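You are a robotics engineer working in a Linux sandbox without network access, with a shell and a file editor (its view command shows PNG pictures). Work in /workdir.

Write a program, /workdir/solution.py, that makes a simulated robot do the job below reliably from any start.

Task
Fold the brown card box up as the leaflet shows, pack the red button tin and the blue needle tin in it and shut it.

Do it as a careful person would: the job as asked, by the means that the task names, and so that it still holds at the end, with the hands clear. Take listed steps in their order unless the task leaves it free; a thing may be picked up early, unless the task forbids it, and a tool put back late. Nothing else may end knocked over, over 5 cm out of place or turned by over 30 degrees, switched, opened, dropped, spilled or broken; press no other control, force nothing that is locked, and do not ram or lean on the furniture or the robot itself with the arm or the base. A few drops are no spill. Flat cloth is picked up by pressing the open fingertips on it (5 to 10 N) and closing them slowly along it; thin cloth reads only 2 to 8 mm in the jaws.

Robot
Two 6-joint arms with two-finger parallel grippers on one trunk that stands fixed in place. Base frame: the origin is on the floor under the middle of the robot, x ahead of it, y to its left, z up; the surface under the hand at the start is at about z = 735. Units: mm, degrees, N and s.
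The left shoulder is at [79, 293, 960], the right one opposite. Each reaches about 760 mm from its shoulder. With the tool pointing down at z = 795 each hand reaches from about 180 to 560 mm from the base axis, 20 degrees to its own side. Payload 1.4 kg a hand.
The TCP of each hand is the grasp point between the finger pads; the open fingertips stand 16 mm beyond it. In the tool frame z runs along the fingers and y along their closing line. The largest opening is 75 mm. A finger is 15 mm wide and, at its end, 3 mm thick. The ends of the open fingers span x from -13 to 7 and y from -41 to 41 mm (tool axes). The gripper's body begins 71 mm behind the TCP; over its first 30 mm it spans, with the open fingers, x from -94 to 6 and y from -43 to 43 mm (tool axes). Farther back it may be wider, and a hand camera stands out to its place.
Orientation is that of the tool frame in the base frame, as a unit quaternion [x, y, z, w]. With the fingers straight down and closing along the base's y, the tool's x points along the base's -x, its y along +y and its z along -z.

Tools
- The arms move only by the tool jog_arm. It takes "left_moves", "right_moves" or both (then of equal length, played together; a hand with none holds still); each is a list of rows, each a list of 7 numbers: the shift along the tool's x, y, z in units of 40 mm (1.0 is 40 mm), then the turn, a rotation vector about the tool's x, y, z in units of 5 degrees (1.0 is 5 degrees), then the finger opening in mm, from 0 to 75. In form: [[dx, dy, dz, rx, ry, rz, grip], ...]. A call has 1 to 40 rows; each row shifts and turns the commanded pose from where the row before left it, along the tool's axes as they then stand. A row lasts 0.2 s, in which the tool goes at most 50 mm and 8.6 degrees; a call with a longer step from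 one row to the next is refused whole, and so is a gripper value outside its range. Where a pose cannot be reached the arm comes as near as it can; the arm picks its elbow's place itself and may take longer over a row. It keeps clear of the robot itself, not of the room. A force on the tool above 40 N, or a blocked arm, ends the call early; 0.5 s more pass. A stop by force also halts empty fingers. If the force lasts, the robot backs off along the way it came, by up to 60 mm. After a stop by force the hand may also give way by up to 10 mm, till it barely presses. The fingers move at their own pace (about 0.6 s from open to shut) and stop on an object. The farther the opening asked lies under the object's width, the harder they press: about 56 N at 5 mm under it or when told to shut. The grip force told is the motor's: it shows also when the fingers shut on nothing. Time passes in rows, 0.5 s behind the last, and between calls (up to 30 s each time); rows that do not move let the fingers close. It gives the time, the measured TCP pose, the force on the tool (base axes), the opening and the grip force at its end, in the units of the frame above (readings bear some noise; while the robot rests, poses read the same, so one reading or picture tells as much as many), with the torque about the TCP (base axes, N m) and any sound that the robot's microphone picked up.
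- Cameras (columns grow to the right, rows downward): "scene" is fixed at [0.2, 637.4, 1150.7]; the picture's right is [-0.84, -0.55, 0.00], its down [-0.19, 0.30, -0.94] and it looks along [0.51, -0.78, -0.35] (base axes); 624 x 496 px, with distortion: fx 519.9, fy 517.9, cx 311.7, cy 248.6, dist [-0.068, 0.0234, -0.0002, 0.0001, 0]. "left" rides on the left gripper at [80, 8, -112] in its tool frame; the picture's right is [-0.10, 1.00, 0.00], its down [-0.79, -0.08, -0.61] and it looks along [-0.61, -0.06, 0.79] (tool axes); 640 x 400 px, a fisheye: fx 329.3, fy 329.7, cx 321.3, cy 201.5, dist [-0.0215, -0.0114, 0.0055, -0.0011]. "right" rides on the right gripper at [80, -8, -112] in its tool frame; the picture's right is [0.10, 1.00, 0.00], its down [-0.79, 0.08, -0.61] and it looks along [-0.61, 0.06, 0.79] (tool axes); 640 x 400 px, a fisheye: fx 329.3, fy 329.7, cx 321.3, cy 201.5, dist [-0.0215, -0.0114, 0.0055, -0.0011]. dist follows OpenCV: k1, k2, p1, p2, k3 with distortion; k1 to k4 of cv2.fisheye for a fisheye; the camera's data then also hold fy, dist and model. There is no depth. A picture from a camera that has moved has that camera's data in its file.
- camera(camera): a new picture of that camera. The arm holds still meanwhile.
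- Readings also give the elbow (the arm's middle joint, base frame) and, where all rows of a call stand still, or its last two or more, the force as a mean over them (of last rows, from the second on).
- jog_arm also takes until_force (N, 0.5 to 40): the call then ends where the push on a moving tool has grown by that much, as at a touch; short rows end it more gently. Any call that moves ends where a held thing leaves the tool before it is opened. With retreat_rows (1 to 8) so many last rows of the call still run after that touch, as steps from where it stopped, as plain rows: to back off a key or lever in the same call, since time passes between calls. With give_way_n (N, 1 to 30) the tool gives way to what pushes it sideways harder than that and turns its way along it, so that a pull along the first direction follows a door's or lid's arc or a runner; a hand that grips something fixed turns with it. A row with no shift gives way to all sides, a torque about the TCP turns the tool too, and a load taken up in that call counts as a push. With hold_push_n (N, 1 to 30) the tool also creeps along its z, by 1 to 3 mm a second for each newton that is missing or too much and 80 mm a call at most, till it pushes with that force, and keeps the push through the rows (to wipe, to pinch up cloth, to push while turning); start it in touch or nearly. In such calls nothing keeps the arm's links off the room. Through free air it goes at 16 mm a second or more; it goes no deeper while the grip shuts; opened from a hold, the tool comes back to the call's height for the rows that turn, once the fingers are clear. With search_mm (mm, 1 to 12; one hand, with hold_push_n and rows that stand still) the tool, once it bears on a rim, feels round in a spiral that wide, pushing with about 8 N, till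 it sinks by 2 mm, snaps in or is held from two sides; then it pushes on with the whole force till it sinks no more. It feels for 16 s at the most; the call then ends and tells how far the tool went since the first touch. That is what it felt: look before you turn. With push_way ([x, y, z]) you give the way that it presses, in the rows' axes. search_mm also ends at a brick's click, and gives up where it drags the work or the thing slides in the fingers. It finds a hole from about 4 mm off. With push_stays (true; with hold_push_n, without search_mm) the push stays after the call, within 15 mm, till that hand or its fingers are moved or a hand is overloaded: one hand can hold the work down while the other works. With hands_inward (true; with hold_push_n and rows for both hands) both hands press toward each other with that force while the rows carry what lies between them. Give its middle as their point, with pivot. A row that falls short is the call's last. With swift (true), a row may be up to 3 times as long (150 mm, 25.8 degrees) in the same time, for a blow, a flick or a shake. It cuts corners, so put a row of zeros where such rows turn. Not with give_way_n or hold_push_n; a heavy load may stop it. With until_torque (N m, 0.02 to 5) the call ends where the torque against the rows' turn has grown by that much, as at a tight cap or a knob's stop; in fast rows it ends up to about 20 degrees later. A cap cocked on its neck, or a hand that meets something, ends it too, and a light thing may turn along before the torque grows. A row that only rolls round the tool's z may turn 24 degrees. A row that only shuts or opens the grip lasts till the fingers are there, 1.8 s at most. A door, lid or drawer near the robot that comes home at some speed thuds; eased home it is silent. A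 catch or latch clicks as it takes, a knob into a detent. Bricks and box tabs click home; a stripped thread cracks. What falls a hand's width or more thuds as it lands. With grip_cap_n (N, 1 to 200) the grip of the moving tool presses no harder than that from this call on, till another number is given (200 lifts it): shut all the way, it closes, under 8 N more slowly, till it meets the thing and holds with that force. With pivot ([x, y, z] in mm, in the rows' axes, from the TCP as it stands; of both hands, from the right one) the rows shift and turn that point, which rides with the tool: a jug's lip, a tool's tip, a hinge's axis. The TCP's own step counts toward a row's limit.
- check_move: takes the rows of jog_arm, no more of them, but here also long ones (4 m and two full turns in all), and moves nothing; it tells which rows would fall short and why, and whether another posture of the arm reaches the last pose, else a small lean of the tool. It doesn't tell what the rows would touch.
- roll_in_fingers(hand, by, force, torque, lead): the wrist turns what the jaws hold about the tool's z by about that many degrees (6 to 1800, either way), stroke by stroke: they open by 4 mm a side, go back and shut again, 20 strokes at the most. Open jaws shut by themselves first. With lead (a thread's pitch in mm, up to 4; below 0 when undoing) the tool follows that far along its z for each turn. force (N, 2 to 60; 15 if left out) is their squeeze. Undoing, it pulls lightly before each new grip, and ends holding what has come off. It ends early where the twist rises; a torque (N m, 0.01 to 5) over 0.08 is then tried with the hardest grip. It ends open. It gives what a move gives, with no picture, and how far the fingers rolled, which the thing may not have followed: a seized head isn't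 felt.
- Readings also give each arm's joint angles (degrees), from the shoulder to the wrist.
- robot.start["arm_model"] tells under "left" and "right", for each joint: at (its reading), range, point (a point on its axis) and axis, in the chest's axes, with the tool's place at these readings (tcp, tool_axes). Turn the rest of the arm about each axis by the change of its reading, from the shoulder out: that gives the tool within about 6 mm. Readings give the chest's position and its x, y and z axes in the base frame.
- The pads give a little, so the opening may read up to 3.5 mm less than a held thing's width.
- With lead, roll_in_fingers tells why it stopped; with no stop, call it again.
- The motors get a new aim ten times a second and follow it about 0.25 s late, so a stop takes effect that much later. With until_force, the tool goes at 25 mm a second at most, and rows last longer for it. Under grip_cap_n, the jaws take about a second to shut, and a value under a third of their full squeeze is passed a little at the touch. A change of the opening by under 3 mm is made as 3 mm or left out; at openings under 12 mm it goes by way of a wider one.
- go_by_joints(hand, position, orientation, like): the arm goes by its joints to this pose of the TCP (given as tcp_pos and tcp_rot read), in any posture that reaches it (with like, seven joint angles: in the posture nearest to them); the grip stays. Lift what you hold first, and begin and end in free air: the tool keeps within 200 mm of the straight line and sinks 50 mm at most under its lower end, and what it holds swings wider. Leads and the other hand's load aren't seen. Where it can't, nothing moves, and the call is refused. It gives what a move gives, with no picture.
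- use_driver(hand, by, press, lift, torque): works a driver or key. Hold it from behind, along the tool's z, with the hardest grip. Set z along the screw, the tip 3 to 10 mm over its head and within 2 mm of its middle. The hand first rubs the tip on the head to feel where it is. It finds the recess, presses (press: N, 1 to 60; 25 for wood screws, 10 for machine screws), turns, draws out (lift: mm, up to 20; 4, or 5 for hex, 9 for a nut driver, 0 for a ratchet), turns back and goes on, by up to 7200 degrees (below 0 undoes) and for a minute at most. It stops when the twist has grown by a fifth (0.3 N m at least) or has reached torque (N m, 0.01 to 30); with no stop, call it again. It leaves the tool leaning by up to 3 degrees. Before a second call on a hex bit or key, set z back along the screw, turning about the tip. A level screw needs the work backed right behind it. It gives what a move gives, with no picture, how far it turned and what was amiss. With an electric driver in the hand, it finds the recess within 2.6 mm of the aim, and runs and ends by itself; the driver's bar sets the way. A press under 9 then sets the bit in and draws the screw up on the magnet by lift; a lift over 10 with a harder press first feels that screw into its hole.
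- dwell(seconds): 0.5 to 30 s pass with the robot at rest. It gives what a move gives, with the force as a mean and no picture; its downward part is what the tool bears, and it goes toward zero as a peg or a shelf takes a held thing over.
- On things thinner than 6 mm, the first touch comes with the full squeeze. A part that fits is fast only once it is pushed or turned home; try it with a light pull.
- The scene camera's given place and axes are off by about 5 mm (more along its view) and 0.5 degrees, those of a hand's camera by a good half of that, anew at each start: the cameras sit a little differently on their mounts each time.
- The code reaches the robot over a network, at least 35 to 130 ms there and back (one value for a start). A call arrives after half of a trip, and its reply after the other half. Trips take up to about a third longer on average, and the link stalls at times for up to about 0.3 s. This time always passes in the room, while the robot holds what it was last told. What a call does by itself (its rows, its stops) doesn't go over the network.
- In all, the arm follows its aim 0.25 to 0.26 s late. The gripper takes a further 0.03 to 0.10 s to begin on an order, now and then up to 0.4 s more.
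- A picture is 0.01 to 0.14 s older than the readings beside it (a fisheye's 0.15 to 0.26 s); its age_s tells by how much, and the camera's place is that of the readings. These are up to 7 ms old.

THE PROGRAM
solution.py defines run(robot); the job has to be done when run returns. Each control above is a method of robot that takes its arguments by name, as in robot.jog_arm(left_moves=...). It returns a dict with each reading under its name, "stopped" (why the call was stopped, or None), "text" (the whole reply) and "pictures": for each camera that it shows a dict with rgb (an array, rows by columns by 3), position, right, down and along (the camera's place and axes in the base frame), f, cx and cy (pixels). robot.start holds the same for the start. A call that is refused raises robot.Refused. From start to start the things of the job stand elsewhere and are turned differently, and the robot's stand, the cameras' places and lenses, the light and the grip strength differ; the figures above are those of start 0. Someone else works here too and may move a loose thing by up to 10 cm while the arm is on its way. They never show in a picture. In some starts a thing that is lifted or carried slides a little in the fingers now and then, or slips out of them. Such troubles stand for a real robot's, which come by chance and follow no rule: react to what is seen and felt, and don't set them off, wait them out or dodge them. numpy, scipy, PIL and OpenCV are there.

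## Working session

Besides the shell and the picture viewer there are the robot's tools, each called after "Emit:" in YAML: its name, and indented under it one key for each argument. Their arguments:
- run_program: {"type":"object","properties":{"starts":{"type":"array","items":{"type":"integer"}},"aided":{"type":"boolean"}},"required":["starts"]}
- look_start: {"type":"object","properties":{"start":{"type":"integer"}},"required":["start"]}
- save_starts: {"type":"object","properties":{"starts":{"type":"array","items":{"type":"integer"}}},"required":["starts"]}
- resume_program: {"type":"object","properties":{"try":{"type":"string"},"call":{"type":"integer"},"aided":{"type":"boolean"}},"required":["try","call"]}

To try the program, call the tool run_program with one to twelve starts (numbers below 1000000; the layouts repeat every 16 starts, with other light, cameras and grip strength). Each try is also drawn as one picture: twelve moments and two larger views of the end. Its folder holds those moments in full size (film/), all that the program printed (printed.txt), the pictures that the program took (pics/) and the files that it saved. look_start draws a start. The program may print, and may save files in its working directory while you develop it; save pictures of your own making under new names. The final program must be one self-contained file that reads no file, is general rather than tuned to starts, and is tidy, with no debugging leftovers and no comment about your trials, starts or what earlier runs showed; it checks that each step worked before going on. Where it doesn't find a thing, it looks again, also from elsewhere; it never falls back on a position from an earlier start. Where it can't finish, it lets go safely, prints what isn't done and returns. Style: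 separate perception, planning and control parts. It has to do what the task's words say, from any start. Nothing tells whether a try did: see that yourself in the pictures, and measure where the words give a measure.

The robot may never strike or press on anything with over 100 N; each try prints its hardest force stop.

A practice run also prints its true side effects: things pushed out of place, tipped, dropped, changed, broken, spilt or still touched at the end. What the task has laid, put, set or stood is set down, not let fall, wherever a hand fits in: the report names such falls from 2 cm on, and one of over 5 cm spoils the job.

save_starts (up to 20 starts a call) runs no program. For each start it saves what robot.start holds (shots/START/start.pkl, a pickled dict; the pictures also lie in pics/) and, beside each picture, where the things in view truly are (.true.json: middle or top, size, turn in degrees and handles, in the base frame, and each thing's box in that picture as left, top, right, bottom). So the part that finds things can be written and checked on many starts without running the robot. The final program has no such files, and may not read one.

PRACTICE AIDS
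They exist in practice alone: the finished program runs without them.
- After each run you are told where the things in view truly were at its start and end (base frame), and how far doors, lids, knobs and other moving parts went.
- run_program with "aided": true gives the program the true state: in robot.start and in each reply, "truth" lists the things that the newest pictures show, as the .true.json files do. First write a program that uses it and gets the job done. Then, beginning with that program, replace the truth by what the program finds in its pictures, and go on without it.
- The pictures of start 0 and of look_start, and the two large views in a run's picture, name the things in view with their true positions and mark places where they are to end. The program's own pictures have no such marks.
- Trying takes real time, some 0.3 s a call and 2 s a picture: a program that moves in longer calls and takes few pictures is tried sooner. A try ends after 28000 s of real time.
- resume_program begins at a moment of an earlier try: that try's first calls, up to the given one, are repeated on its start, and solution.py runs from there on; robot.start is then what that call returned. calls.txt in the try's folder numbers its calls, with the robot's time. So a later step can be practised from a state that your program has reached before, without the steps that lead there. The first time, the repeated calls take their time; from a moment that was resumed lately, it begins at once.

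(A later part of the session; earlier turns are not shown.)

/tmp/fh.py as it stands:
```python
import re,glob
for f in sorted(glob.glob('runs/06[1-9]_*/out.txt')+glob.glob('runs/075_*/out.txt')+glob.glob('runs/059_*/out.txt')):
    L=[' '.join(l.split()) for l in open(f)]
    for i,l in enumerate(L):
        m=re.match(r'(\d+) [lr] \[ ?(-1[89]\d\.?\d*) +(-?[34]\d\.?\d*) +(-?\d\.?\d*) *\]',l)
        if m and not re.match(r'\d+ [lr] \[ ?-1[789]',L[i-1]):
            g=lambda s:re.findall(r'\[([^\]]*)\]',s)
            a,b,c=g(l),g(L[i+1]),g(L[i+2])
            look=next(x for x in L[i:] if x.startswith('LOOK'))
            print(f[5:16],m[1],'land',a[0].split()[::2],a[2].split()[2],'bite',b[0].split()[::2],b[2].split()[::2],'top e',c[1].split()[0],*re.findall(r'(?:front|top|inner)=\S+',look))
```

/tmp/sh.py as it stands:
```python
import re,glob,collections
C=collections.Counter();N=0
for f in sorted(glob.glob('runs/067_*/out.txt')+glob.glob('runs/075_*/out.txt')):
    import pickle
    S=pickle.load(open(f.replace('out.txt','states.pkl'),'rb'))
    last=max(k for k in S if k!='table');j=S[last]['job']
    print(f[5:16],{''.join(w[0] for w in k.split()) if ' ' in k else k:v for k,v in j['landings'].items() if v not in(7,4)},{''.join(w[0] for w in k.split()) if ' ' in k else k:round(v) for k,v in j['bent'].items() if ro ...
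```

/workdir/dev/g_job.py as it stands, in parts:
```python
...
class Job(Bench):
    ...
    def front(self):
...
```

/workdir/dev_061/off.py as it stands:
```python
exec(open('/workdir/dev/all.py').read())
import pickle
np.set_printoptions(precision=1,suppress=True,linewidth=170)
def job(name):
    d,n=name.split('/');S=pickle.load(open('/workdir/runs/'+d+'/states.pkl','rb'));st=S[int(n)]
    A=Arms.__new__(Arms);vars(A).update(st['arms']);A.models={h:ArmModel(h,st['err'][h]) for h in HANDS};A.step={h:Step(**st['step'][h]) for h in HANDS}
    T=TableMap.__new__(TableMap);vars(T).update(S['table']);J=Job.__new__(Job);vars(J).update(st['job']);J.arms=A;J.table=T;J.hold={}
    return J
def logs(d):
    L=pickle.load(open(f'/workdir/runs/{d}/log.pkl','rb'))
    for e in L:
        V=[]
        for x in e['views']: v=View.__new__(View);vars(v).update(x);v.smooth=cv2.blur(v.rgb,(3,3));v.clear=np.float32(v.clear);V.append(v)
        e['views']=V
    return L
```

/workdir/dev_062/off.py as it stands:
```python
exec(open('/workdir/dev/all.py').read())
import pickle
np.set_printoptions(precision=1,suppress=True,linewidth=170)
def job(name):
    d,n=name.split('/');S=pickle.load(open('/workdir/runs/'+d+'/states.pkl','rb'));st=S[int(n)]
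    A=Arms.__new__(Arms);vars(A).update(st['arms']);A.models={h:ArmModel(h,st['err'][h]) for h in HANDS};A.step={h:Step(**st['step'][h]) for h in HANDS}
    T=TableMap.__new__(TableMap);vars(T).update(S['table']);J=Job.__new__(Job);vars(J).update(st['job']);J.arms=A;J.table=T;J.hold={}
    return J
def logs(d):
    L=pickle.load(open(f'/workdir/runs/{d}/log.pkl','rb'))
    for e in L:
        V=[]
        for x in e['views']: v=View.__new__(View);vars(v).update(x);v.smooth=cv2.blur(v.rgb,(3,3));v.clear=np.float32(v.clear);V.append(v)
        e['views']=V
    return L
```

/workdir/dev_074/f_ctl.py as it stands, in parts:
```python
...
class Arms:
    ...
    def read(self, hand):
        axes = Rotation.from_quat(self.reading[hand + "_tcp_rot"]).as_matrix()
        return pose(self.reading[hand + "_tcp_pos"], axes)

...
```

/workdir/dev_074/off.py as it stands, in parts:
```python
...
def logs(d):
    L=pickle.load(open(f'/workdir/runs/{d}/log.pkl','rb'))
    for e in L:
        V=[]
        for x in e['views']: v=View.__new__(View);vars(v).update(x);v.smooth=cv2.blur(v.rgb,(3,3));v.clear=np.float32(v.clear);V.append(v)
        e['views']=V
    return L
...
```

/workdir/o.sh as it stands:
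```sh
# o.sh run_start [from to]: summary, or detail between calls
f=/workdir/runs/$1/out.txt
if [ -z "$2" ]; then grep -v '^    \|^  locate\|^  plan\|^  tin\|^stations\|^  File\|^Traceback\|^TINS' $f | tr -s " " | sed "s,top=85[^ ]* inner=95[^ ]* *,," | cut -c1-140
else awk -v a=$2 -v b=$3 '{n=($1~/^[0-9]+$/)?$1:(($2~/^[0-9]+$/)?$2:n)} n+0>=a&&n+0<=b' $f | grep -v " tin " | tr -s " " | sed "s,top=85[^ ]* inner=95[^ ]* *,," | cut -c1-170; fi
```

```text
truly, parts that move: brown card box right side turns from 90 (shut) to 0 (open) degrees: -0 at the start, -0 to 160.2 on the way, 90.1 at the end; brown card box right front ear turns from 90 (shut) to 0 (open) degrees: -0 at the start, -76.4 to 148.7 on the way, 89.6 at the end; brown card box right back ear turns from 90 (shut) to 0 (open) degrees: 0 at the start, -76.3 to 157.8 on the way, 89.7 at the end; brown card box left front ear turns from 90 (shut) to 0 (open) degrees: -0 at the start, -77 to 146.3 on the way, 89.6 at the end; brown card box front wall turns from 90 (shut) to 0 (open) degrees: -0 at the start, -0 to 90.6 on the way, 89.4 at the end; brown card box back wall turns from 90 (shut) to 0 (open) degrees: -0 at the start, -0.9 to 90.6 on the way, 87.5 at the end; brown card box left side turns from 90 (shut) to 0 (open) degrees: -0 at the start, -0 to 160.4 on the way, 90.2 at the end; brown card box wall top turns from 90 (shut) to 0 (open) degrees: -0 at the start, -1.4 to 96.5 on the way, 88.1 at the end

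start 70: the program ran to its end; ended at 1152 s after 757 calls; force stops 0; side effects: none; picture: runs/079_start70/film.png
truly, at the start (base frame, mm): brown card box middle [367.0, 34.0, 736.0], turned -86.0 degrees; red button tin middle [380.0, 276.0, 744.0], turned -96.0 degrees; brown card box inside top [369.0, 34.0, 738.0], turned -86.0 degrees; blue needle tin middle [378.0, -196.0, 744.0], turned -66.0 degrees; brown card box right side middle [375.0, -67.0, 736.0], turned to -0.0 degrees (shut 90.0, open 0.0); brown card box right front ear middle [272.0, -74.0, 736.0], turned to -0.0 degrees (shut 90.0, open 0.0); brown card box front wall middle [266.0, 27.0, 736.0], turned to -0.0 degrees (shut 90.0, open 0.0); brown card box wall top middle [238.0, 25.0, 736.0], turned to -0.0 degrees (shut 90.0, open 0.0); brown card box inner wall middle [211.0, 23.0, 736.0], turned to 0.0 degrees (shut 90.0, open 0.0); brown card box right back ear middle [475.0, -59.0, 736.0], turned to 0.0 degrees (shut 90.0, open 0.0); brown card box back wall middle [468.0, 42.0, 736.0], turned to -0.0 degrees (shut 90.0, open 0.0); brown card box left front ear middle [258.0, 127.0, 736.0], turned to -0.0 degrees (shut 90.0, open 0.0); brown card box left side middle [360.0, 135.0, 736.0], turned to -0.0 degrees (shut 90.0, open 0.0); brown card box right lid wing middle [574.0, -42.0, 736.0], turned to 0.0 degrees (shut 90.0, open 0.0); brown card box left back ear middle [460.0, 142.0, 736.0], turned to 0.0 degrees (shut 90.0, open 0.0); brown card box lid middle [564.0, 49.0, 736.0], turned to 0.0 degrees (shut 90.0, open 0.0)
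truly, at the end (base frame, mm): brown card box middle [416.0, 49.0, 736.0], turned -160.0 degrees; brown card box wall top middle [390.0, 118.0, 786.0], turned to 88.4 degrees (shut 90.0, open 0.0); brown card box lid flap middle [393.0, 110.0, 765.0], turned to 87.0 degrees (shut 90.0, open 0.0); brown card box front wall middle [389.0, 121.0, 761.0], turned to 89.4 degrees (shut 90.0, open 0.0); brown card box inner wall middle [392.0, 114.0, 761.0], turned to 90.8 degrees (shut 90.0, open 0.0); brown card box lid middle [418.0, 42.0, 785.0], turned to 92.6 degrees (shut 90.0, open 0.0); brown card box right back ear middle [395.0, -37.0, 761.0], turned to 89.5 degrees (shut 90.0, open 0.0); brown card box right lid wing middle [349.0, 20.0, 767.0], turned to 89.5 degrees (shut 90.0, open 0.0); brown card box back wall middle [443.0, -24.0, 761.0], turned to 87.4 degrees (shut 90.0, open 0.0); brown card box right side middle [344.0, 22.0, 761.0], turned to 90.1 degrees (shut 90.0, open 0.0); brown card box left side middle [487.0, 75.0, 761.0], turned to 90.7 degrees (shut 90.0, open 0.0)
truly, parts that move: brown card box right side turns from 90 (shut) to 0 (open) degrees: -0 at the start, -0 to 159.5 on the way, 90.1 at the end; brown card box right front ear turns from 90 (shut) to 0 (open) degrees: -0 at the start, -74.3 to 149 on the way, 89.6 at the end; brown card box front wall turns from 90 (shut) to 0 (open) degrees: -0 at the start, -0 to 90.6 on the way, 89.4 at the end; brown card box wall top turns from 90 (shut) to 0 (open) degrees: -0 at the start, -1.6 to 91.2 on the way, 88.4 at the end; brown card box inner wall turns from 90 (shut) to 0 (open) degrees: 0 at the start, -1.3 to 110.2 on the way, 90.8 at the end; brown card box right back ear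 turns from 90 (shut) to 0 (open) degrees: 0 at the start, -74.3 to 158.3 on the way, 89.5 at the end; brown card box back wall turns from 90 (shut) to 0 (open) degrees: -0 at the start, -0.7 to 90.6 on the way, 87.4 at the end; brown card box left front ear turns from 90 (shut) to 0 (open) degrees: -0 at the start, -77.7 to 145.5 on the way, 89.6 at the end

start 71: the program ran to its end; ended at 1069 s after 696 calls; force stops 0; side effects: none; picture: runs/079_start71/film.png
truly, at the start (base frame, mm): brown card box middle [444.0, -2.0, 736.0], turned -59.0 degrees; red button tin middle [414.0, 222.0, 744.0], turned -79.0 degrees; brown card box inside top [446.0, -1.0, 738.0], turned -59.0 degrees; blue needle tin middle [429.0, -236.0, 744.0], turned -95.0 degrees; brown card box right front ear middle [409.0, -142.0, 736.0], turned to -0.0 degrees (shut 90.0, open 0.0); brown card box inner wall middle [310.0, -84.0, 736.0], turned to 0.0 degrees (shut 90.0, open 0.0); brown card box wall top middle [334.0, -69.0, 736.0], turned to -0.0 degrees (shut 90.0, open 0.0); brown card box front wall middle [358.0, -55.0, 736.0], turned to -0.0 degrees (shut 90.0, open 0.0); brown card box right side middle [497.0, -88.0, 736.0], turned to -0.0 degrees (shut 90.0, open 0.0); brown card box left front ear middle [304.0, 31.0, 736.0], turned to -0.0 degrees (shut 90.0, open 0.0); small orange t-shirt middle [601.0, 568.0, 766.0], its own corners (two of the hem, then the upper outer ends) [[569.0, 557.0, 744.0], [595.0, 550.0, 736.0], [659.0, 482.0, 736.0], [574.0, 668.0, 737.0]], the middle of its top edge [645.0, 585.0, 737.0], 21% lying open; brown card box left side middle [391.0, 84.0, 736.0], turned to -0.0 degrees (shut 90.0, open 0.0);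 brown card box right back ear middle [583.0, -35.0, 736.0], turned to 0.0 degrees (shut 90.0, open 0.0); brown card box back wall middle [530.0, 51.0, 736.0], turned to -0.0 degrees (shut 90.0, open 0.0); small folded t-shirt middle [408.0, 827.0, 766.0], turned -89.0 degrees; small folded t-shirt middle [407.0, 830.0, 745.0], turned -91.0 degrees
truly, at the end (base frame, mm): brown card box middle [411.0, 49.0, 736.0], turned -161.0 degrees; brown card box wall top middle [386.0, 118.0, 786.0], turned to 88.3 degrees (shut 90.0, open 0.0); brown card box lid flap middle [389.0, 110.0, 765.0], turned to 87.0 degrees (shut 90.0, open 0.0); brown card box front wall middle [385.0, 121.0, 761.0], turned to 89.4 degrees (shut 90.0, open 0.0); brown card box inner wall middle [388.0, 115.0, 761.0], turned to 90.8 degrees (shut 90.0, open 0.0); brown card box right back ear middle [389.0, -37.0, 761.0], turned to 89.6 degrees (shut 90.0, open 0.0); brown card box lid middle [413.0, 42.0, 785.0], turned to 92.6 degrees (shut 90.0, open 0.0); brown card box right lid wing middle [344.0, 21.0, 767.0], turned to 88.7 degrees (shut 90.0, open 0.0); brown card box back wall middle [436.0, -25.0, 761.0], turned to 87.4 degrees (shut 90.0, open 0.0); brown card box right side middle [339.0, 23.0, 761.0], turned to 90.1 degrees (shut 90.0, open 0.0); brown card box left side middle [483.0, 74.0, 761.0], turned to 90.1 degrees (shut 90.0, open 0.0)
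truly, parts that move: brown card box right front ear turns from 90 (shut) to 0 (open) degrees: -0 at the start, -65.4 to 147 on the way, 89.6 at the end; brown card box inner wall turns from 90 (shut) to 0 (open) degrees: 0 at the start, -0.5 to 110.3 on the way, 90.8 at the end; brown card box wall top turns from 90 (shut) to 0 (open) degrees: -0 at the start, -0.5 to 93.1 on the way, 88.3 at the end; brown card box front wall turns from 90 (shut) to 0 (open) degrees: -0 at the start, -0 to 90.6 on the way, 89.4 at the end; brown card box right side turns from 90 (shut) to 0 (open) degrees: -0 at the start, -0 to 156.9 on the way, 90.1 at the end; brown card box left front ear turns from 90 (shut) to 0 (open) degrees: -0 at the start, -77 to 142.9 on the way, 89.6 at the end; brown card box left side turns from 90 (shut) to 0 (open) degrees: -0 at the start, -0 to 160.4 on the way, 90.1 at the end; brown card box right back ear turns from 90 (shut) to 0 (open) degrees: 0 at the start, -65.4 to 160.2 on the way, 89.6 at the end

start 72: the program ran to its end; ended at 1028 s after 611 calls; force stops 0; side effects: none; picture: runs/079_start72/film.png
truly, at the start (base frame, mm): brown card box middle [396.0, -109.0, 736.0], turned -110.0 degrees; red button tin middle [364.0, 161.0, 744.0], turned -72.0 degrees; brown card box inside top [397.0, -110.0, 738.0], turned -110.0 degrees; blue needle tin middle [358.0, -352.0, 744.0], turned -121.0 degrees; brown card box left front ear middle [334.0, 21.0, 736.0], turned to -0.0 degrees (shut 90.0, open 0.0); brown card box inner wall middle [248.0, -56.0, 736.0], turned to 0.0 degrees (shut 90.0, open 0.0); brown card box wall top middle [274.0, -65.0, 736.0], turned to -0.0 degrees (shut 90.0, open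 0.0); brown card box front wall middle [300.0, -75.0, 736.0], turned to -0.0 degrees (shut 90.0, open 0.0); brown card box left side middle [430.0, -14.0, 736.0], turned to -0.0 degrees (shut 90.0, open 0.0); brown card box right front ear middle [265.0, -169.0, 736.0], turned to -0.0 degrees (shut 90.0, open 0.0); brown card box right side middle [361.0, -204.0, 736.0], turned to -0.0 degrees (shut 90.0, open 0.0); brown card box right back ear middle [456.0, -238.0, 736.0], turned to 0.0 degrees (shut 90.0, open 0.0); brown card box left back ear middle [525.0, -49.0, 736.0], turned to 0.0 degrees (shut 90.0, open 0.0); brown card box back wall middle [491.0, -144.0, 736.0], turned to -0.0 degrees (shut 90.0, open 0.0); brown card box right lid wing middle [553.0, -263.0, 736.0], turned to 0.0 degrees (shut 90.0, open 0.0); brown card box lid middle [581.0, -176.0, 736.0], turned to 0.0 degrees (shut 90.0, open 0.0)
truly, at the end (base frame, mm): brown card box middle [419.0, 41.0, 736.0], turned -161.0 degrees; brown card box wall top middle [395.0, 110.0, 786.0], turned to 89.6 degrees (shut 90.0, open 0.0); brown card box lid flap middle [398.0, 103.0, 765.0], turned to 85.5 degrees (shut 90.0, open 0.0); brown card box front wall middle [394.0, 114.0, 761.0], turned to 89.5 degrees (shut 90.0, open 0.0); brown card box inner wall middle [397.0, 107.0, 761.0], turned to 90.9 degrees (shut 90.0, open 0.0); brown card box lid middle [422.0, 34.0, 785.0], turned to 92.8 degrees (shut 90.0, open 0.0); brown card box right back ear middle [397.0, -44.0, 761.0], turned to 89.5 degrees (shut 90.0, open 0.0); brown card box right lid wing middle [352.0, 13.0, 766.0], turned to 88.5 degrees (shut 90.0, open 0.0); brown card box back wall middle [445.0, -32.0, 761.0], turned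 to 87.4 degrees (shut 90.0, open 0.0); brown card box right side middle [347.0, 16.0, 761.0], turned to 90.1 degrees (shut 90.0, open 0.0); brown card box left side middle [492.0, 66.0, 761.0], turned to 90.3 degrees (shut 90.0, open 0.0); small orange t-shirt middle [551.0, 468.0, 766.0], its own corners (two of the hem, then the upper outer ends) [[519.0, 457.0, 744.0], [545.0, 450.0, 736.0], [609.0, 382.0, 736.0], [524.0, 568.0, 737.0]], the middle of its top edge [595.0, 485.0, 737.0], 21% lying open
truly, parts that move: brown card box left front ear turns from 90 (shut) to 0 (open) degrees: -0 at the start, -73.1 to 147.4 on the way, 89.6 at the end; brown card box inner wall turns from 90 (shut) to 0 (open) degrees: 0 at the start, -1 to 108.2 on the way, 90.9 at the end; brown card box wall top turns from 90 (shut) to 0 (open) degrees: -0 at the start, -1.3 to 89.6 on the way, 89.6 at the end; brown card box front wall turns from 90 (shut) to 0 (open) degrees: -0 at the start, -0 to 90.6 on the way, 89.5 at the end; brown card box left side turns from 90 (shut) to 0 (open) degrees: -0 at the start, -0 to 159.2 on the way, 90.3 at the end; brown card box right front ear turns from 90 (shut) to 0 (open) degrees: -0 at the start, -77.7 to 145.4 on the way, 89.6 at the end; brown card box right side turns from 90 (shut) to 0 (open) degrees: -0 at the start, -0 to 160.6 on the way, 90.1 at the end; brown card box right back ear turns from 90 (shut) to 0 (open) degrees: 0 at the start, -77.6 to 160.1 on the way, 89.5 at the end

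start 73: the program ran to its end; ended at 1092 s after 686 calls; force stops 0; side effects: none; picture: runs/079_start73/film.png
truly, at the start (base frame, mm): brown card box middle [343.0, -89.0, 736.0], turned -82.0 degrees; red button tin middle [312.0, 124.0, 744.0], turned -109.0 degrees; brown card box inside top [344.0, -89.0, 738.0], turned -82.0 degrees; blue needle tin middle [298.0, -319.0, 744.0], turned -74.0 degrees; brown card box left front ear middle [227.0, -3.0, 736.0], turned to -0.0 degrees (shut 90.0, open 0.0); brown card box left side middle [329.0, 11.0, 736.0], turned to -0.0 degrees (shut 90.0, open 0.0); brown card box front wall middle [242.0, -103.0, 736.0], turned to -0.0 degrees (shut 90.0, open 0.0); brown card box wall top middle [215.0, -107.0, 736.0], turned to -0.0 degrees (shut 90.0, open 0.0); brown card box left back ear middle [428.0, 25.0, 736.0], turned to 0.0 degrees (shut 90.0, open 0.0); brown card box inner wall middle [187.0, -110.0, 736.0], turned to 0.0 degrees (shut 90.0, open 0.0); brown card box right front ear middle [255.0, -203.0, 736.0], turned to -0.0 degrees (shut 90.0, open 0.0); brown card box back wall middle [443.0, -75.0, 736.0], turned to -0.0 degrees (shut 90.0, open 0.0); brown card box right side middle [356.0, -189.0, 736.0], turned to -0.0 degrees (shut 90.0, open 0.0); brown card box right back ear middle [456.0, -175.0, 736.0], turned to 0.0 degrees (shut 90.0, open 0.0); brown card box left lid wing middle [529.0, 28.0, 736.0], turned to 0.0 degrees (shut 90.0, open 0.0); brown card box lid middle [538.0, -62.0, 736.0], turned to 0.0 degrees (shut 90.0, open 0.0)
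truly, at the end (base frame, mm): brown card box middle [401.0, 52.0, 736.0], turned -157.0 degrees; brown card box wall top middle [373.0, 120.0, 786.0], turned to 88.3 degrees (shut 90.0, open 0.0); brown card box front wall middle [371.0, 123.0, 761.0], turned to 89.4 degrees (shut 90.0, open 0.0); brown card box inner wall middle [374.0, 117.0, 762.0], turned to 90.9 degrees (shut 90.0, open 0.0); brown card box lid flap middle [376.0, 113.0, 763.0], turned to 86.2 degrees (shut 90.0, open 0.0); brown card box right back ear middle [384.0, -34.0, 761.0], turned to 89.4 degrees (shut 90.0, open 0.0); brown card box lid middle [404.0, 46.0, 784.0], turned to 93.5 degrees (shut 90.0, open 0.0); brown card box right lid wing middle [336.0, 20.0, 765.0], turned to 89.4 degrees (shut 90.0, open 0.0); brown card box back wall middle [431.0, -19.0, 761.0], turned to 87.5 degrees (shut 90.0, open 0.0); brown card box right side middle [330.0, 23.0, 761.0], turned to 89.4 degrees (shut 90.0, open 0.0); brown card box left lid wing middle [467.0, 76.0, 766.0], turned to 96.0 degrees (shut 90.0, open 0.0); brown card box left side middle [472.0, 82.0, 761.0], turned to 89.8 degrees (shut 90.0, open 0.0); small orange t-shirt middle [501.0, 468.0, 766.0], its own corners (two of the hem, then the upper outer ends) [[469.0, 457.0, 744.0], [495.0, 450.0, 736.0], [559.0, 382.0, 736.0], [474.0, 568.0, 737.0]], the middle of its top edge [545.0, 485.0, 737.0], 21% lying open; card box leaflet middle [768.0, -95.0, 868.0], turned -96.0 degrees
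truly, parts that move: brown card box left front ear turns from 90 (shut) to 0 (open) degrees: -0 at the start, -75.5 to 147.3 on the way, 89.6 at the end; brown card box left side turns from 90 (shut) to 0 (open) degrees: -0 at the start, -0 to 159.9 on the way, 89.8 at the end; brown card box front wall turns from 90 (shut) to 0 (open) degrees: -0 at the start, -0.1 to 90.5 on the way, 89.4 at the end; brown card box wall top turns from 90 (shut) to 0 (open) degrees: -0 at the start, -1.6 to 96.7 on the way, 88.3 at the end; brown card box left back ear turns from 90 (shut) to 0 (open) degrees: 0 at the start, -75.4 to 148.9 on the way, 89.4 at the end; brown card box inner wall turns from 90 (shut) to 0 (open) degrees: 0 at the start, -1.3 to 101.5 on the way, 90.9 at the end; brown card box right front ear turns from 90 (shut) to 0 (open) degrees: -0 at the start, -76.5 to 147.5 on the way, 89.6 at the end; brown card box back wall turns from 90 (shut) to 0 (open) degrees: -0 at the start, -1.7 to 90.5 on the way, 87.5 at the end

start 74: the program ran to its end; ended at 1094 s after 672 calls; force stops 0; side effects: none; picture: runs/079_start74/film.png
truly, at the start (base frame, mm): brown card box middle [426.0, 3.0, 736.0], turned -116.0 degrees; red button tin middle [418.0, 220.0, 744.0], turned -57.0 degrees; brown card box inside top [428.0, 2.0, 738.0], turned -116.0 degrees; blue needle tin middle [421.0, -219.0, 744.0], turned -66.0 degrees; brown card box left front ear middle [377.0, 138.0, 736.0], turned to -0.0 degrees (shut 90.0, open 0.0); brown card box right side middle [382.0, -88.0, 736.0], turned to -0.0 degrees (shut 90.0, open 0.0); brown card box inner wall middle [285.0, 71.0, 736.0], turned to 0.0 degrees (shut 90.0, open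 0.0); brown card box wall top middle [310.0, 59.0, 736.0], turned to -0.0 degrees (shut 90.0, open 0.0); brown card box right back ear middle [473.0, -132.0, 736.0], turned to 0.0 degrees (shut 90.0, open 0.0); brown card box front wall middle [335.0, 47.0, 736.0], turned to -0.0 degrees (shut 90.0, open 0.0); brown card box left side middle [470.0, 94.0, 736.0], turned to -0.0 degrees (shut 90.0, open 0.0); brown card box right front ear middle [290.0, -44.0, 736.0], turned to -0.0 degrees (shut 90.0, open 0.0); brown card box right lid wing middle [567.0, -166.0, 736.0], turned to 0.0 degrees (shut 90.0, open 0.0); brown card box back wall middle [517.0, -41.0, 736.0], turned to -0.0 degrees (shut 90.0, open 0.0); brown card box left back ear middle [561.0, 50.0, 736.0], turned to 0.0 degrees (shut 90.0, open 0.0); brown card box lid middle [604.0, -82.0, 736.0], turned to 0.0 degrees (shut 90.0, open 0.0)
truly, at the end (base frame, mm): brown card box middle [411.0, 51.0, 736.0], turned -158.0 degrees; brown card box wall top middle [384.0, 119.0, 786.0], turned to 87.9 degrees (shut 90.0, open 0.0); brown card box front wall middle [383.0, 123.0, 761.0], turned to 89.4 degrees (shut 90.0, open 0.0); brown card box inner wall middle [386.0, 116.0, 762.0], turned to 91.3 degrees (shut 90.0, open 0.0); brown card box lid flap middle [387.0, 112.0, 761.0], turned to 85.4 degrees (shut 90.0, open 0.0); brown card box right back ear middle [393.0, -35.0, 761.0], turned to 89.8 degrees (shut 90.0, open 0.0); brown card box lid middle [414.0, 45.0, 783.0], turned to 94.3 degrees (shut 90.0, open 0.0); brown card box back wall middle [440.0, -21.0, 761.0], turned to 87.6 degrees (shut 90.0, open 0.0); brown card box right lid wing middle [346.0, 20.0, 764.0], turned to 89.5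 degrees (shut 90.0, open 0.0); brown card box right side middle [340.0, 23.0, 761.0], turned to 90.2 degrees (shut 90.0, open 0.0); brown card box left side middle [482.0, 79.0, 761.0], turned to 90.4 degrees (shut 90.0, open 0.0)
truly, parts that move: brown card box left front ear turns from 90 (shut) to 0 (open) degrees: -0 at the start, -68.6 to 147.5 on the way, 89.6 at the end; brown card box right side turns from 90 (shut) to 0 (open) degrees: -0 at the start, -0 to 161.2 on the way, 90.2 at the end; brown card box inner wall turns from 90 (shut) to 0 (open) degrees: 0 at the start, -1.5 to 111 on the way, 91.3 at the end; brown card box wall top turns from 90 (shut) to 0 (open) degrees: -0 at the start, -0.2 to 97.2 on the way, 87.9 at the end; brown card box right back ear turns from 90 (shut) to 0 (open) degrees: 0 at the start, -78.9 to 158.4 on the way, 89.8 at the end; brown card box front wall turns from 90 (shut) to 0 (open) degrees: -0 at the start, -0 to 90.6 on the way, 89.4 at the end; brown card box left side turns from 90 (shut) to 0 (open) degrees: -0 at the start, -0 to 157.8 on the way, 90.4 at the end; brown card box right front ear turns from 90 (shut) to 0 (open) degrees: -0 at the start, -78.9 to 147.9 on the way, 89.6 at the end

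start 75: the program ran to its end; ended at 1046 s after 640 calls; force stops 0; side effects: none; picture: runs/079_start75/film.png
truly, at the start (base frame, mm): brown card box middle [392.0, -56.0, 736.0], turned -57.0 degrees; red button tin middle [370.0, 209.0, 744.0], turned -119.0 degrees; brown card box inside top [393.0, -55.0, 738.0], turned -57.0 degrees; blue needle tin middle [372.0, -290.0, 744.0], turned -107.0 degrees; brown card box wall top middle [283.0, -126.0, 736.0], turned to -0.0 degrees (shut 90.0, open 0.0); brown card box front wall middle [307.0, -111.0, 736.0], turned to -0.0 degrees (shut 90.0, open 0.0); brown card box inner wall middle [260.0, -141.0, 736.0], turned to 0.0 degrees (shut 90.0, open 0.0); brown card box right front ear middle [360.0, -196.0, 736.0], turned to -0.0 degrees (shut 90.0, open 0.0); brown card box left front ear middle [251.0, -26.0, 736.0], turned to -0.0 degrees (shut 90.0, open 0.0); small orange t-shirt middle [551.0, 518.0, 766.0], its own corners (two of the hem, then the upper outer ends) [[519.0, 507.0, 744.0], [545.0, 500.0, 736.0], [609.0, 432.0, 736.0], [524.0, 618.0, 737.0]], the middle of its top edge [595.0, 535.0, 737.0], 21% lying open; brown card box right side middle [447.0, -141.0, 736.0], turned to -0.0 degrees (shut 90.0, open 0.0); brown card box left side middle [337.0, 29.0, 736.0], turned to -0.0 degrees (shut 90.0, open 0.0); brown card box back wall middle [477.0, -1.0, 736.0], turned to -0.0 degrees (shut 90.0, open 0.0); brown card box right back ear middle [531.0, -86.0, 736.0], turned to 0.0 degrees (shut 90.0, open 0.0); small folded t-shirt middle [358.0, 777.0, 766.0], turned -89.0 degrees; brown card box left back ear middle [422.0, 83.0, 736.0], turned to 0.0 degrees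 (shut 90.0, open 0.0)
truly, at the end (base frame, mm): brown card box middle [411.0, 52.0, 736.0], turned -160.0 degrees; brown card box wall top middle [386.0, 122.0, 786.0], turned to 88.4 degrees (shut 90.0, open 0.0); brown card box lid flap middle [388.0, 114.0, 765.0], turned to 86.9 degrees (shut 90.0, open 0.0); brown card box front wall middle [384.0, 125.0, 761.0], turned to 89.4 degrees (shut 90.0, open 0.0); brown card box inner wall middle [387.0, 118.0, 761.0], turned to 90.7 degrees (shut 90.0, open 0.0); brown card box lid middle [413.0, 46.0, 785.0], turned to 92.7 degrees (shut 90.0, open 0.0); brown card box right back ear middle [390.0, -33.0, 761.0], turned to 89.6 degrees (shut 90.0, open 0.0); brown card box right lid wing middle [344.0, 24.0, 767.0], turned to 88.8 degrees (shut 90.0, open 0.0); brown card box back wall middle [437.0, -21.0, 761.0], turned to 87.4 degrees (shut 90.0, open 0.0); brown card box right side middle [339.0, 26.0, 761.0], turned to 90.1 degrees (shut 90.0, open 0.0); brown card box left side middle [483.0, 79.0, 761.0], turned to 90.0 degrees (shut 90.0, open 0.0); small orange t-shirt middle [551.0, 518.0, 766.0], its own corners (two of the hem, then the upper outer ends) [[519.0, 507.0, 744.0], [545.0, 500.0, 736.0], [609.0, 432.0, 736.0], [524.0, 618.0, 737.0]], the middle of its top edge [595.0, 535.0, 737.0], 21% lying open
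truly, parts that move: brown card box wall top turns from 90 (shut) to 0 (open) degrees: -0 at the start, -1.5 to 96.7 on the way, 88.4 at the end; brown card box front wall turns from 90 (shut) to 0 (open) degrees: -0 at the start, -0 to 90.6 on the way, 89.4 at the end; brown card box inner wall turns from 90 (shut) to 0 (open) degrees: 0 at the start, -1.1 to 108.8 on the way, 90.7 at the end; brown card box right front ear turns from 90 (shut) to 0 (open) degrees: -0 at the start, -69.1 to 147.2 on the way, 89.6 at the end; brown card box left front ear turns from 90 (shut) to 0 (open) degrees: -0 at the start, -78.4 to 144.2 on the way, 89.6 at the end; brown card box right side turns from 90 (shut) to 0 (open) degrees: -0 at the start, -0 to 157.9 on the way, 90.1 at the end; brown card box left side turns from 90 (shut) to 0 (open) degrees: -0 at the start, -0 to 160.8 on the way, 90 at the end; brown card box back wall turns from 90 (shut) to 0 (open) degrees: -0 at the start, -0.9 to 90.6 on the way, 87.4 at the end

start 79: the program ran to its end; ended at 1005 s after 621 calls; force stops 0; side effects: none; picture: runs/079_start79/film.png
truly, at the start (base frame, mm): brown card box middle [436.0, 18.0, 736.0], turned -71.0 degrees; red button tin middle [403.0, 270.0, 744.0], turned -58.0 degrees; brown card box inside top [437.0, 19.0, 738.0], turned -71.0 degrees; blue needle tin middle [393.0, -268.0, 744.0], turned -95.0 degrees; brown card box right front ear middle [371.0, -110.0, 736.0], turned to -0.0 degrees (shut 90.0, open 0.0); brown card box left side middle [403.0, 114.0, 736.0], turned to -0.0 degrees (shut 90.0, open 0.0); brown card box left front ear middle [306.0, 81.0, 736.0], turned to -0.0 degrees (shut 90.0, open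 0.0); brown card box right side middle [468.0, -78.0, 736.0], turned to -0.0 degrees (shut 90.0, open 0.0); brown card box left back ear middle [499.0, 146.0, 736.0], turned to 0.0 degrees (shut 90.0, open 0.0); brown card box wall top middle [313.0, -23.0, 736.0], turned to -0.0 degrees (shut 90.0, open 0.0); brown card box inner wall middle [287.0, -32.0, 736.0], turned to 0.0 degrees (shut 90.0, open 0.0); brown card box front wall middle [340.0, -14.0, 736.0], turned to -0.0 degrees (shut 90.0, open 0.0); brown card box back wall middle [532.0, 51.0, 736.0], turned to -0.0 degrees (shut 90.0, open 0.0); brown card box right back ear middle [563.0, -45.0, 736.0], turned to 0.0 degrees (shut 90.0, open 0.0); brown card box left lid wing middle [596.0, 168.0, 736.0], turned to 0.0 degrees (shut 90.0, open 0.0); brown card box lid middle [622.0, 81.0, 736.0], turned to 0.0 degrees (shut 90.0, open 0.0)
truly, at the end (base frame, mm): brown card box middle [411.0, 55.0, 736.0], turned -158.0 degrees; brown card box wall top middle [383.0, 123.0, 786.0], turned to 88.5 degrees (shut 90.0, open 0.0); brown card box lid flap middle [386.0, 115.0, 765.0], turned to 87.0 degrees (shut 90.0, open 0.0); brown card box front wall middle [381.0, 126.0, 761.0], turned to 89.4 degrees (shut 90.0, open 0.0); brown card box inner wall middle [384.0, 119.0, 761.0], turned to 90.7 degrees (shut 90.0, open 0.0); brown card box lid middle [413.0, 48.0, 785.0], turned to 92.6 degrees (shut 90.0, open 0.0); brown card box right back ear middle [393.0, -31.0, 761.0], turned to 90.4 degrees (shut 90.0, open 0.0); brown card box right lid wing middle [345.0, 24.0, 767.0], turned to 89.0 degrees (shut 90.0, open 0.0); brown card box back wall middle [440.0, -17.0, 761.0], turned to 87.5 degrees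 (shut 90.0, open 0.0); brown card box right side middle [340.0, 26.0, 761.0], turned to 90.1 degrees (shut 90.0, open 0.0); brown card box left side middle [481.0, 84.0, 761.0], turned to 90.3 degrees (shut 90.0, open 0.0)
truly, parts that move: brown card box right front ear turns from 90 (shut) to 0 (open) degrees: -0 at the start, -69.1 to 147.2 on the way, 89.6 at the end; brown card box left side turns from 90 (shut) to 0 (open) degrees: -0 at the start, -0 to 158.2 on the way, 90.3 at the end; brown card box left front ear turns from 90 (shut) to 0 (open) degrees: -0 at the start, -70.2 to 142.1 on the way, 89.6 at the end; brown card box right side turns from 90 (shut) to 0 (open) degrees: -0 at the start, -0 to 157.9 on the way, 90.1 at the end; brown card box left back ear turns from 90 (shut) to 0 (open) degrees: 0 at the start, -70.1 to 164.4 on the way, 90.1 at the end; brown card box wall top turns from 90 (shut) to 0 (open) degrees: -0 at the start, -1.5 to 90.8 on the way, 88.5 at the end; brown card box inner wall turns from 90 (shut) to 0 (open) degrees: 0 at the start, -1.1 to 110.6 on the way, 90.7 at the end; brown card box front wall turns from 90 (shut) to 0 (open) degrees: -0 at the start, -0 to 90.6 on the way, 89.4 at the end
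```

```bash
cd /workdir; for d in runs/079_*; do s=${d#runs/}; echo == $s $(grep -c DONE $d/out.txt) $(grep '^LOOK' $d/out.txt | tail -1 | grep -o 'lid=[0-9/]*'); sh o.sh $s | grep -v '^LOOK\|haul\|carry\|^SIGHT\|^DONE\|^real\|click, click\|^ NO\|^$' | head -8; done; sed -i "s#sorted(glob.*#sorted(glob.glob('runs/079_*/out.txt')):#" /tmp/fh.py /tmp/sh.py; python3 /tmp/fh.py | tr -d "'," | cut -c10-; python3 /tmp/sh.py | cut -c10-
```

```text
== 079_start67 1 lid=94/92
== 079_start68 1 lid=94/93
== 079_start69 1 lid=94/93
== 079_start70 1 lid=90/93
!! 567 ['stopped in row 5 (left hand): the held thing left the tool; the commanded pose is now the measured one']
packing the red tin: a move fell short (stopped in row 5 (left hand): the held thing left the tool; the commanded pose is now the measured o
!! 600 ['stopped in row 4 (left hand): the held thing left the tool; the commanded pose is now the measured one']
packing the red tin: a move fell short (stopped in row 4 (left hand): the held thing left the tool; the commanded pose is now the measured o
!! 633 ['stopped in row 9 (left hand): the held thing left the tool; the commanded pose is now the measured one']
packing the red tin: a move fell short (stopped in row 9 (left hand): the held thing left the tool; the commanded pose is now the measured o
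== 079_start71 1 lid=94/93
== 079_start72 1 lid=95/93
== 079_start73 1 lid=94/94
folding up the lid's flap: the box is not where it was
packing the blue tin: the blue tin is not in the jaws
== 079_start74 1 lid=95/94
== 079_start75 1 lid=94/93
== 079_start79 1 lid=94/93
67 269 land [-184.9 -0.9] 11 bite [-176.9 0.7] [-4 1] top e 25. front=1/1
67 288 land [-186.2 -1.1] 10 bite [-177.8 0.9] [-3 -1] top e 7.2 front=15/15
68 241 land [-184.1 -0.8] 11 bite [-177.4 2.2] [-1 -2] top e 21.2 front=0/3
68 260 land [-186.9 -2.2] 8 bite [-178. -0.5] [-6 -1] top e 9.5 front=16/16
69 241 land [-185.4 -1.] 10 bite [-177.6 0.8] [-6 -3] top e 22. front=0/2
69 260 land [-187. -1.7] 6 bite [-177.3 1.2] [-4 -2] top e 10.6 front=16/16
70 269 land [-185. -1.7] 11 bite [-177.2 0.7] [-4 -2] top e 23.3 front=0/0
70 288 land [-187.1 -1.5] 10 bite [-177.7 0.2] [-4 -2] top e 20.5 front=3/4
70 307 land [-188. -1.5] 10 bite [-176.7 1.] [-4 -2] top e 10.2 front=16/16
71 269 land [-185. -1.] 6 bite [-177.3 1.3] [-4 -2] top e 22.3 front=0/1
71 288 land [-187.1 -0.9] 7 bite [-177.4 1.7] [-3 -2] top e 22.2 front=0/0
71 307 land [-186.8 -1.1] 12 bite [-177.7 0.8] [-4 -2] top e 22.7 front=1/1
71 326 land [-189.6 -0.7] 8 bite [-177.6 0.9] [-7 -1] top e 8.8 front=15/15
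72 241 land [-184.8 -0.4] 12 bite [-177.5 1.2] [-2 0] top e 22.4 front=2/2
72 260 land [-185.9 -0.1] 15 bite [-177.8 1.8] [-5 3] top e 8.4 front=15/15
73 241 land [-186.1 -1.4] 10 bite [-177.8 0.6] [-6 -2] top e 21.3 front=3/4
73 260 land [-185.3 -0.6] 9 bite [-176.7 2.1] [-4 -2] top e 12.2 front=17/17
74 269 land [-184.7 -1.1] 8 bite [-177.3 0.3] [-3 0] top e 21.8 front=2/2
74 288 land [-185. -0.4] 7 bite [-176.6 1.1] [-5 -1] top e 9.9 front=16/15
75 269 land [-185.4 -1.1] 11 bite [-177.1 1.6] [-6 -2] top e 17.2 front=6/7
75 288 land [-186.7 -1.2] 8 bite [-175.8 1.9] [-3 -2] top e 16. front=20/20
79 269 land [-185.9 -1.2] 8 bite [-176.6 1.4] [-4 -2] top e 11.5 front=8/9
67 {'front': 5.5, 'flap': 8.5} {}
68 {'front': 5.5, 'flap': 8.5} {}
69 {'front': 5.5, 'lw': 8.5} {}
70 {} {}
71 {'front': 8.5, 'flap': 8.5} {}
72 {'front': 5.5} {}
73 {'front': 5.5, 'flap': 10.0} {}
74 {'front': 5.5, 'rw': 8.5} {}
75 {'front': 5.5} {}
79 {} {}
```

```bash
cd /workdir
awk '{n=($1~/^[0-9]+$/)?$1:(($2~/^[0-9]+$/)?$2:n)} n+0>=548&&n+0<=672' runs/079_start70/out.txt | tr -s " " | sed -E 's/ (ls|rs|lbe|rbe|lfe|rfe|front|top|inner|lw|rw)=-?[0-9/]+//g' | grep -v " blue \|^packing\|^TINS\|^LOOK" | cut -c1-130; sed -n '558,568p' runs/079_start70/calls.txt | tr '\n' ';'; echo; grep -h "w5[0-9]\.[0-9]*/" runs/079_*/out.txt runs/075_*/out.txt | grep -o "w5[0-9]\.[0-9]*/[0-9.]*N" | tr '\n' ' '
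```

```text
 548 r [264.6 -0.1 90.1] e[ 0.4 -0.1 -0.6] F[-4 -7 -1] back=42 lid=7
 tin 554 red [375. 333.] y-6 fit 1.08 ([384.0, 323.0, 744.0], -86.0, 0)
 carry red [429.3 82.1 737.6]
 tin 560 red [371. 329.] y10 fit 0.87 ([384.0, 323.0, 744.0], -86.0, 0)
 haul [372. 329. 768.] [363. 301. 768.] [360. 271. 768.] [359. 233. 768.] [351. 187. 768.]
!! 567 ['stopped in row 5 (left hand): the held thing left the tool; the commanded pose is now the measured one']
 tin 580 red [366. 345.] y-14 fit 1.23 ([377.0, 337.0, 744.0], -93.0, 0)
 tin 587 red [364. 342.] y0 fit 2.56 ([377.0, 337.0, 744.0], -93.0, 0)
 carry red [428.3 82.1 737.6]
 tin 593 red [364. 344.] y4 fit 0.87 ([377.0, 337.0, 744.0], -93.0, 0)
 haul [365. 344. 768.] [360. 312. 768.] [360. 278. 768.] [359. 236. 768.] [349. 186. 768.]
!! 600 ['stopped in row 4 (left hand): the held thing left the tool; the commanded pose is now the measured one']
 tin 613 red [364. 345.] y-10 fit 1.28 ([375.0, 337.0, 744.0], -97.0, 0)
 tin 620 red [362. 342.] y10 fit 2.60 ([375.0, 337.0, 744.0], -97.0, 0)
 carry red [428.3 82.5 737.6]
 tin 626 red [361. 343.] y0 fit 0.87 ([375.0, 337.0, 744.0], -97.0, 0)
 haul [362. 343. 768.] [359. 312. 768.] [359. 277. 768.] [358. 236. 768.] [349. 187. 768.]
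!! 633 ['stopped in row 9 (left hand): the held thing left the tool; the commanded pose is now the measured one']
 tin 646 red [355. 306.] y8 fit 1.23 ([366.0, 298.0, 744.0], -133.0, 0)
 tin 653 red [354. 303.] y10 fit 2.69 ([366.0, 298.0, 744.0], -133.0, 0)
 carry red [427.8 82.6 737.6]
 tin 659 red [353. 304.] y0 fit 0.87 ([366.0, 298.0, 744.0], -133.0, 0)
 haul [354. 304. 768.] [349. 284. 768.] [350. 261. 768.] [352. 228. 768.] [349. 187. 768.]
 locate 667 r [ 1.4 1.9 -1.4 -3.2] 185/313
 668 l [-13. 31.6 16.1] e[-0.2 0. 0.6] F[-3 -1 2] w52.6/21.2N 
 669 l [-14.2 30.9 6.1] e[-1.5 -0.7 -1.4] F[ 1 0 -2] 
558 906.0 s jog_arm;559 907.2 s jog_arm;560 907.2 s camera;561 907.4 s check_move;562 908.4 s jog_arm;563 910.6 s jog_arm;564 912.0 s jog_arm;565 914.4 s jog_arm;566 917.4 s jog_arm;567 920.1 s jog_arm;568 920.2 s check_move;
w52.5/21.8N w52.5/22.1N w52.7/21.4N w50.8/0.0N w52.7/21.2N w52.7/21.5N w51.8/0.0N w52.7/21.3N w52.4/20.8N w51.0/0.0N w52.6/21.2N w52.4/24.5N w51.9/24.1N w52.6/25.2N w52.3/25.1N w52.2/22.5N w50.8/0.1N w51.1/0.0N w51.8/20.8N w51.8/21.7N w52.8/24.2N w52.3/21.5N w50.7/0.1N w51.2/0.0N w52.5/21.3N w52.1/21.6N w51.9/22.6N w52.3/21.5N w52.5/21.3N w52.4/22.8N w53.3/0.1N w52.4/23.9N w52.5/21.3N w50.8/0.2N w52.0/21.1N w52.6/21.3N w51.0/0.1N w52.4/21.1N w52.0/21.5N w51.9/22.3N w51.0/0.0N w52.8/21.7N w51.9/20.9N w51.7/0.0N w51.3/0.0N w51.0/0.1N w52.0/21.3N w52.5/23.9N 
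```

```bash
cd /workdir; grep "^LOOK" runs/079_start70/out.txt | tail -9 | head -3 | cut -c1-70; cat > /tmp/v.py <<'E'
exec(open('/workdir/dev/off.py').read())
L=logs('079_start70');ims=[]
for n in (593,667):
    e=[e for e in L if e['n']==n][0];ims.append(np.uint8(e['views'][0].rgb)[...,::-1])
cv2.imwrite('/workdir/v/t70.png',np.hstack(ims))
E
python3 /tmp/v.py; sed -n '559,567p' runs/075_start62/calls.txt | tr '\n' ';'; grep -A3 "carry red" runs/075_start62/out.txt | tail -4 | cut -c1-100
```

```text
LOOK 536 t860 [404 57 y-68]<412 51 y-69> q0.73 back=5/6 lid=4/3 rw=88/
LOOK 554 t898 [405 58 y-67]<412 51 y-69> q0.68 back=41/42 lid=7/7
LOOK 580 t931 [404 58 y-67]<412 51 y-69> q0.67 lbe=92/97
559 915.3 s camera;560 916.1 s check_move;561 917.1 s jog_arm;562 919.3 s jog_arm;563 920.4 s jog_arm;564 920.5 s camera;565 920.6 s camera;566 920.6 s camera;567 921.4 s check_move;  carry red [430.7  81.1 736.7]
  tin 517 red [295. 309.] y10 fit 0.86 ([310.0, 295.0, 744.0], -63.0, 0)
  haul [295. 309. 767.] [315. 285. 767.] [331. 256. 767.] [344. 222. 767.] [352. 185. 767.]
  locate 524 r [ 2.   0.9  0.8 -1.5] 174/318
```

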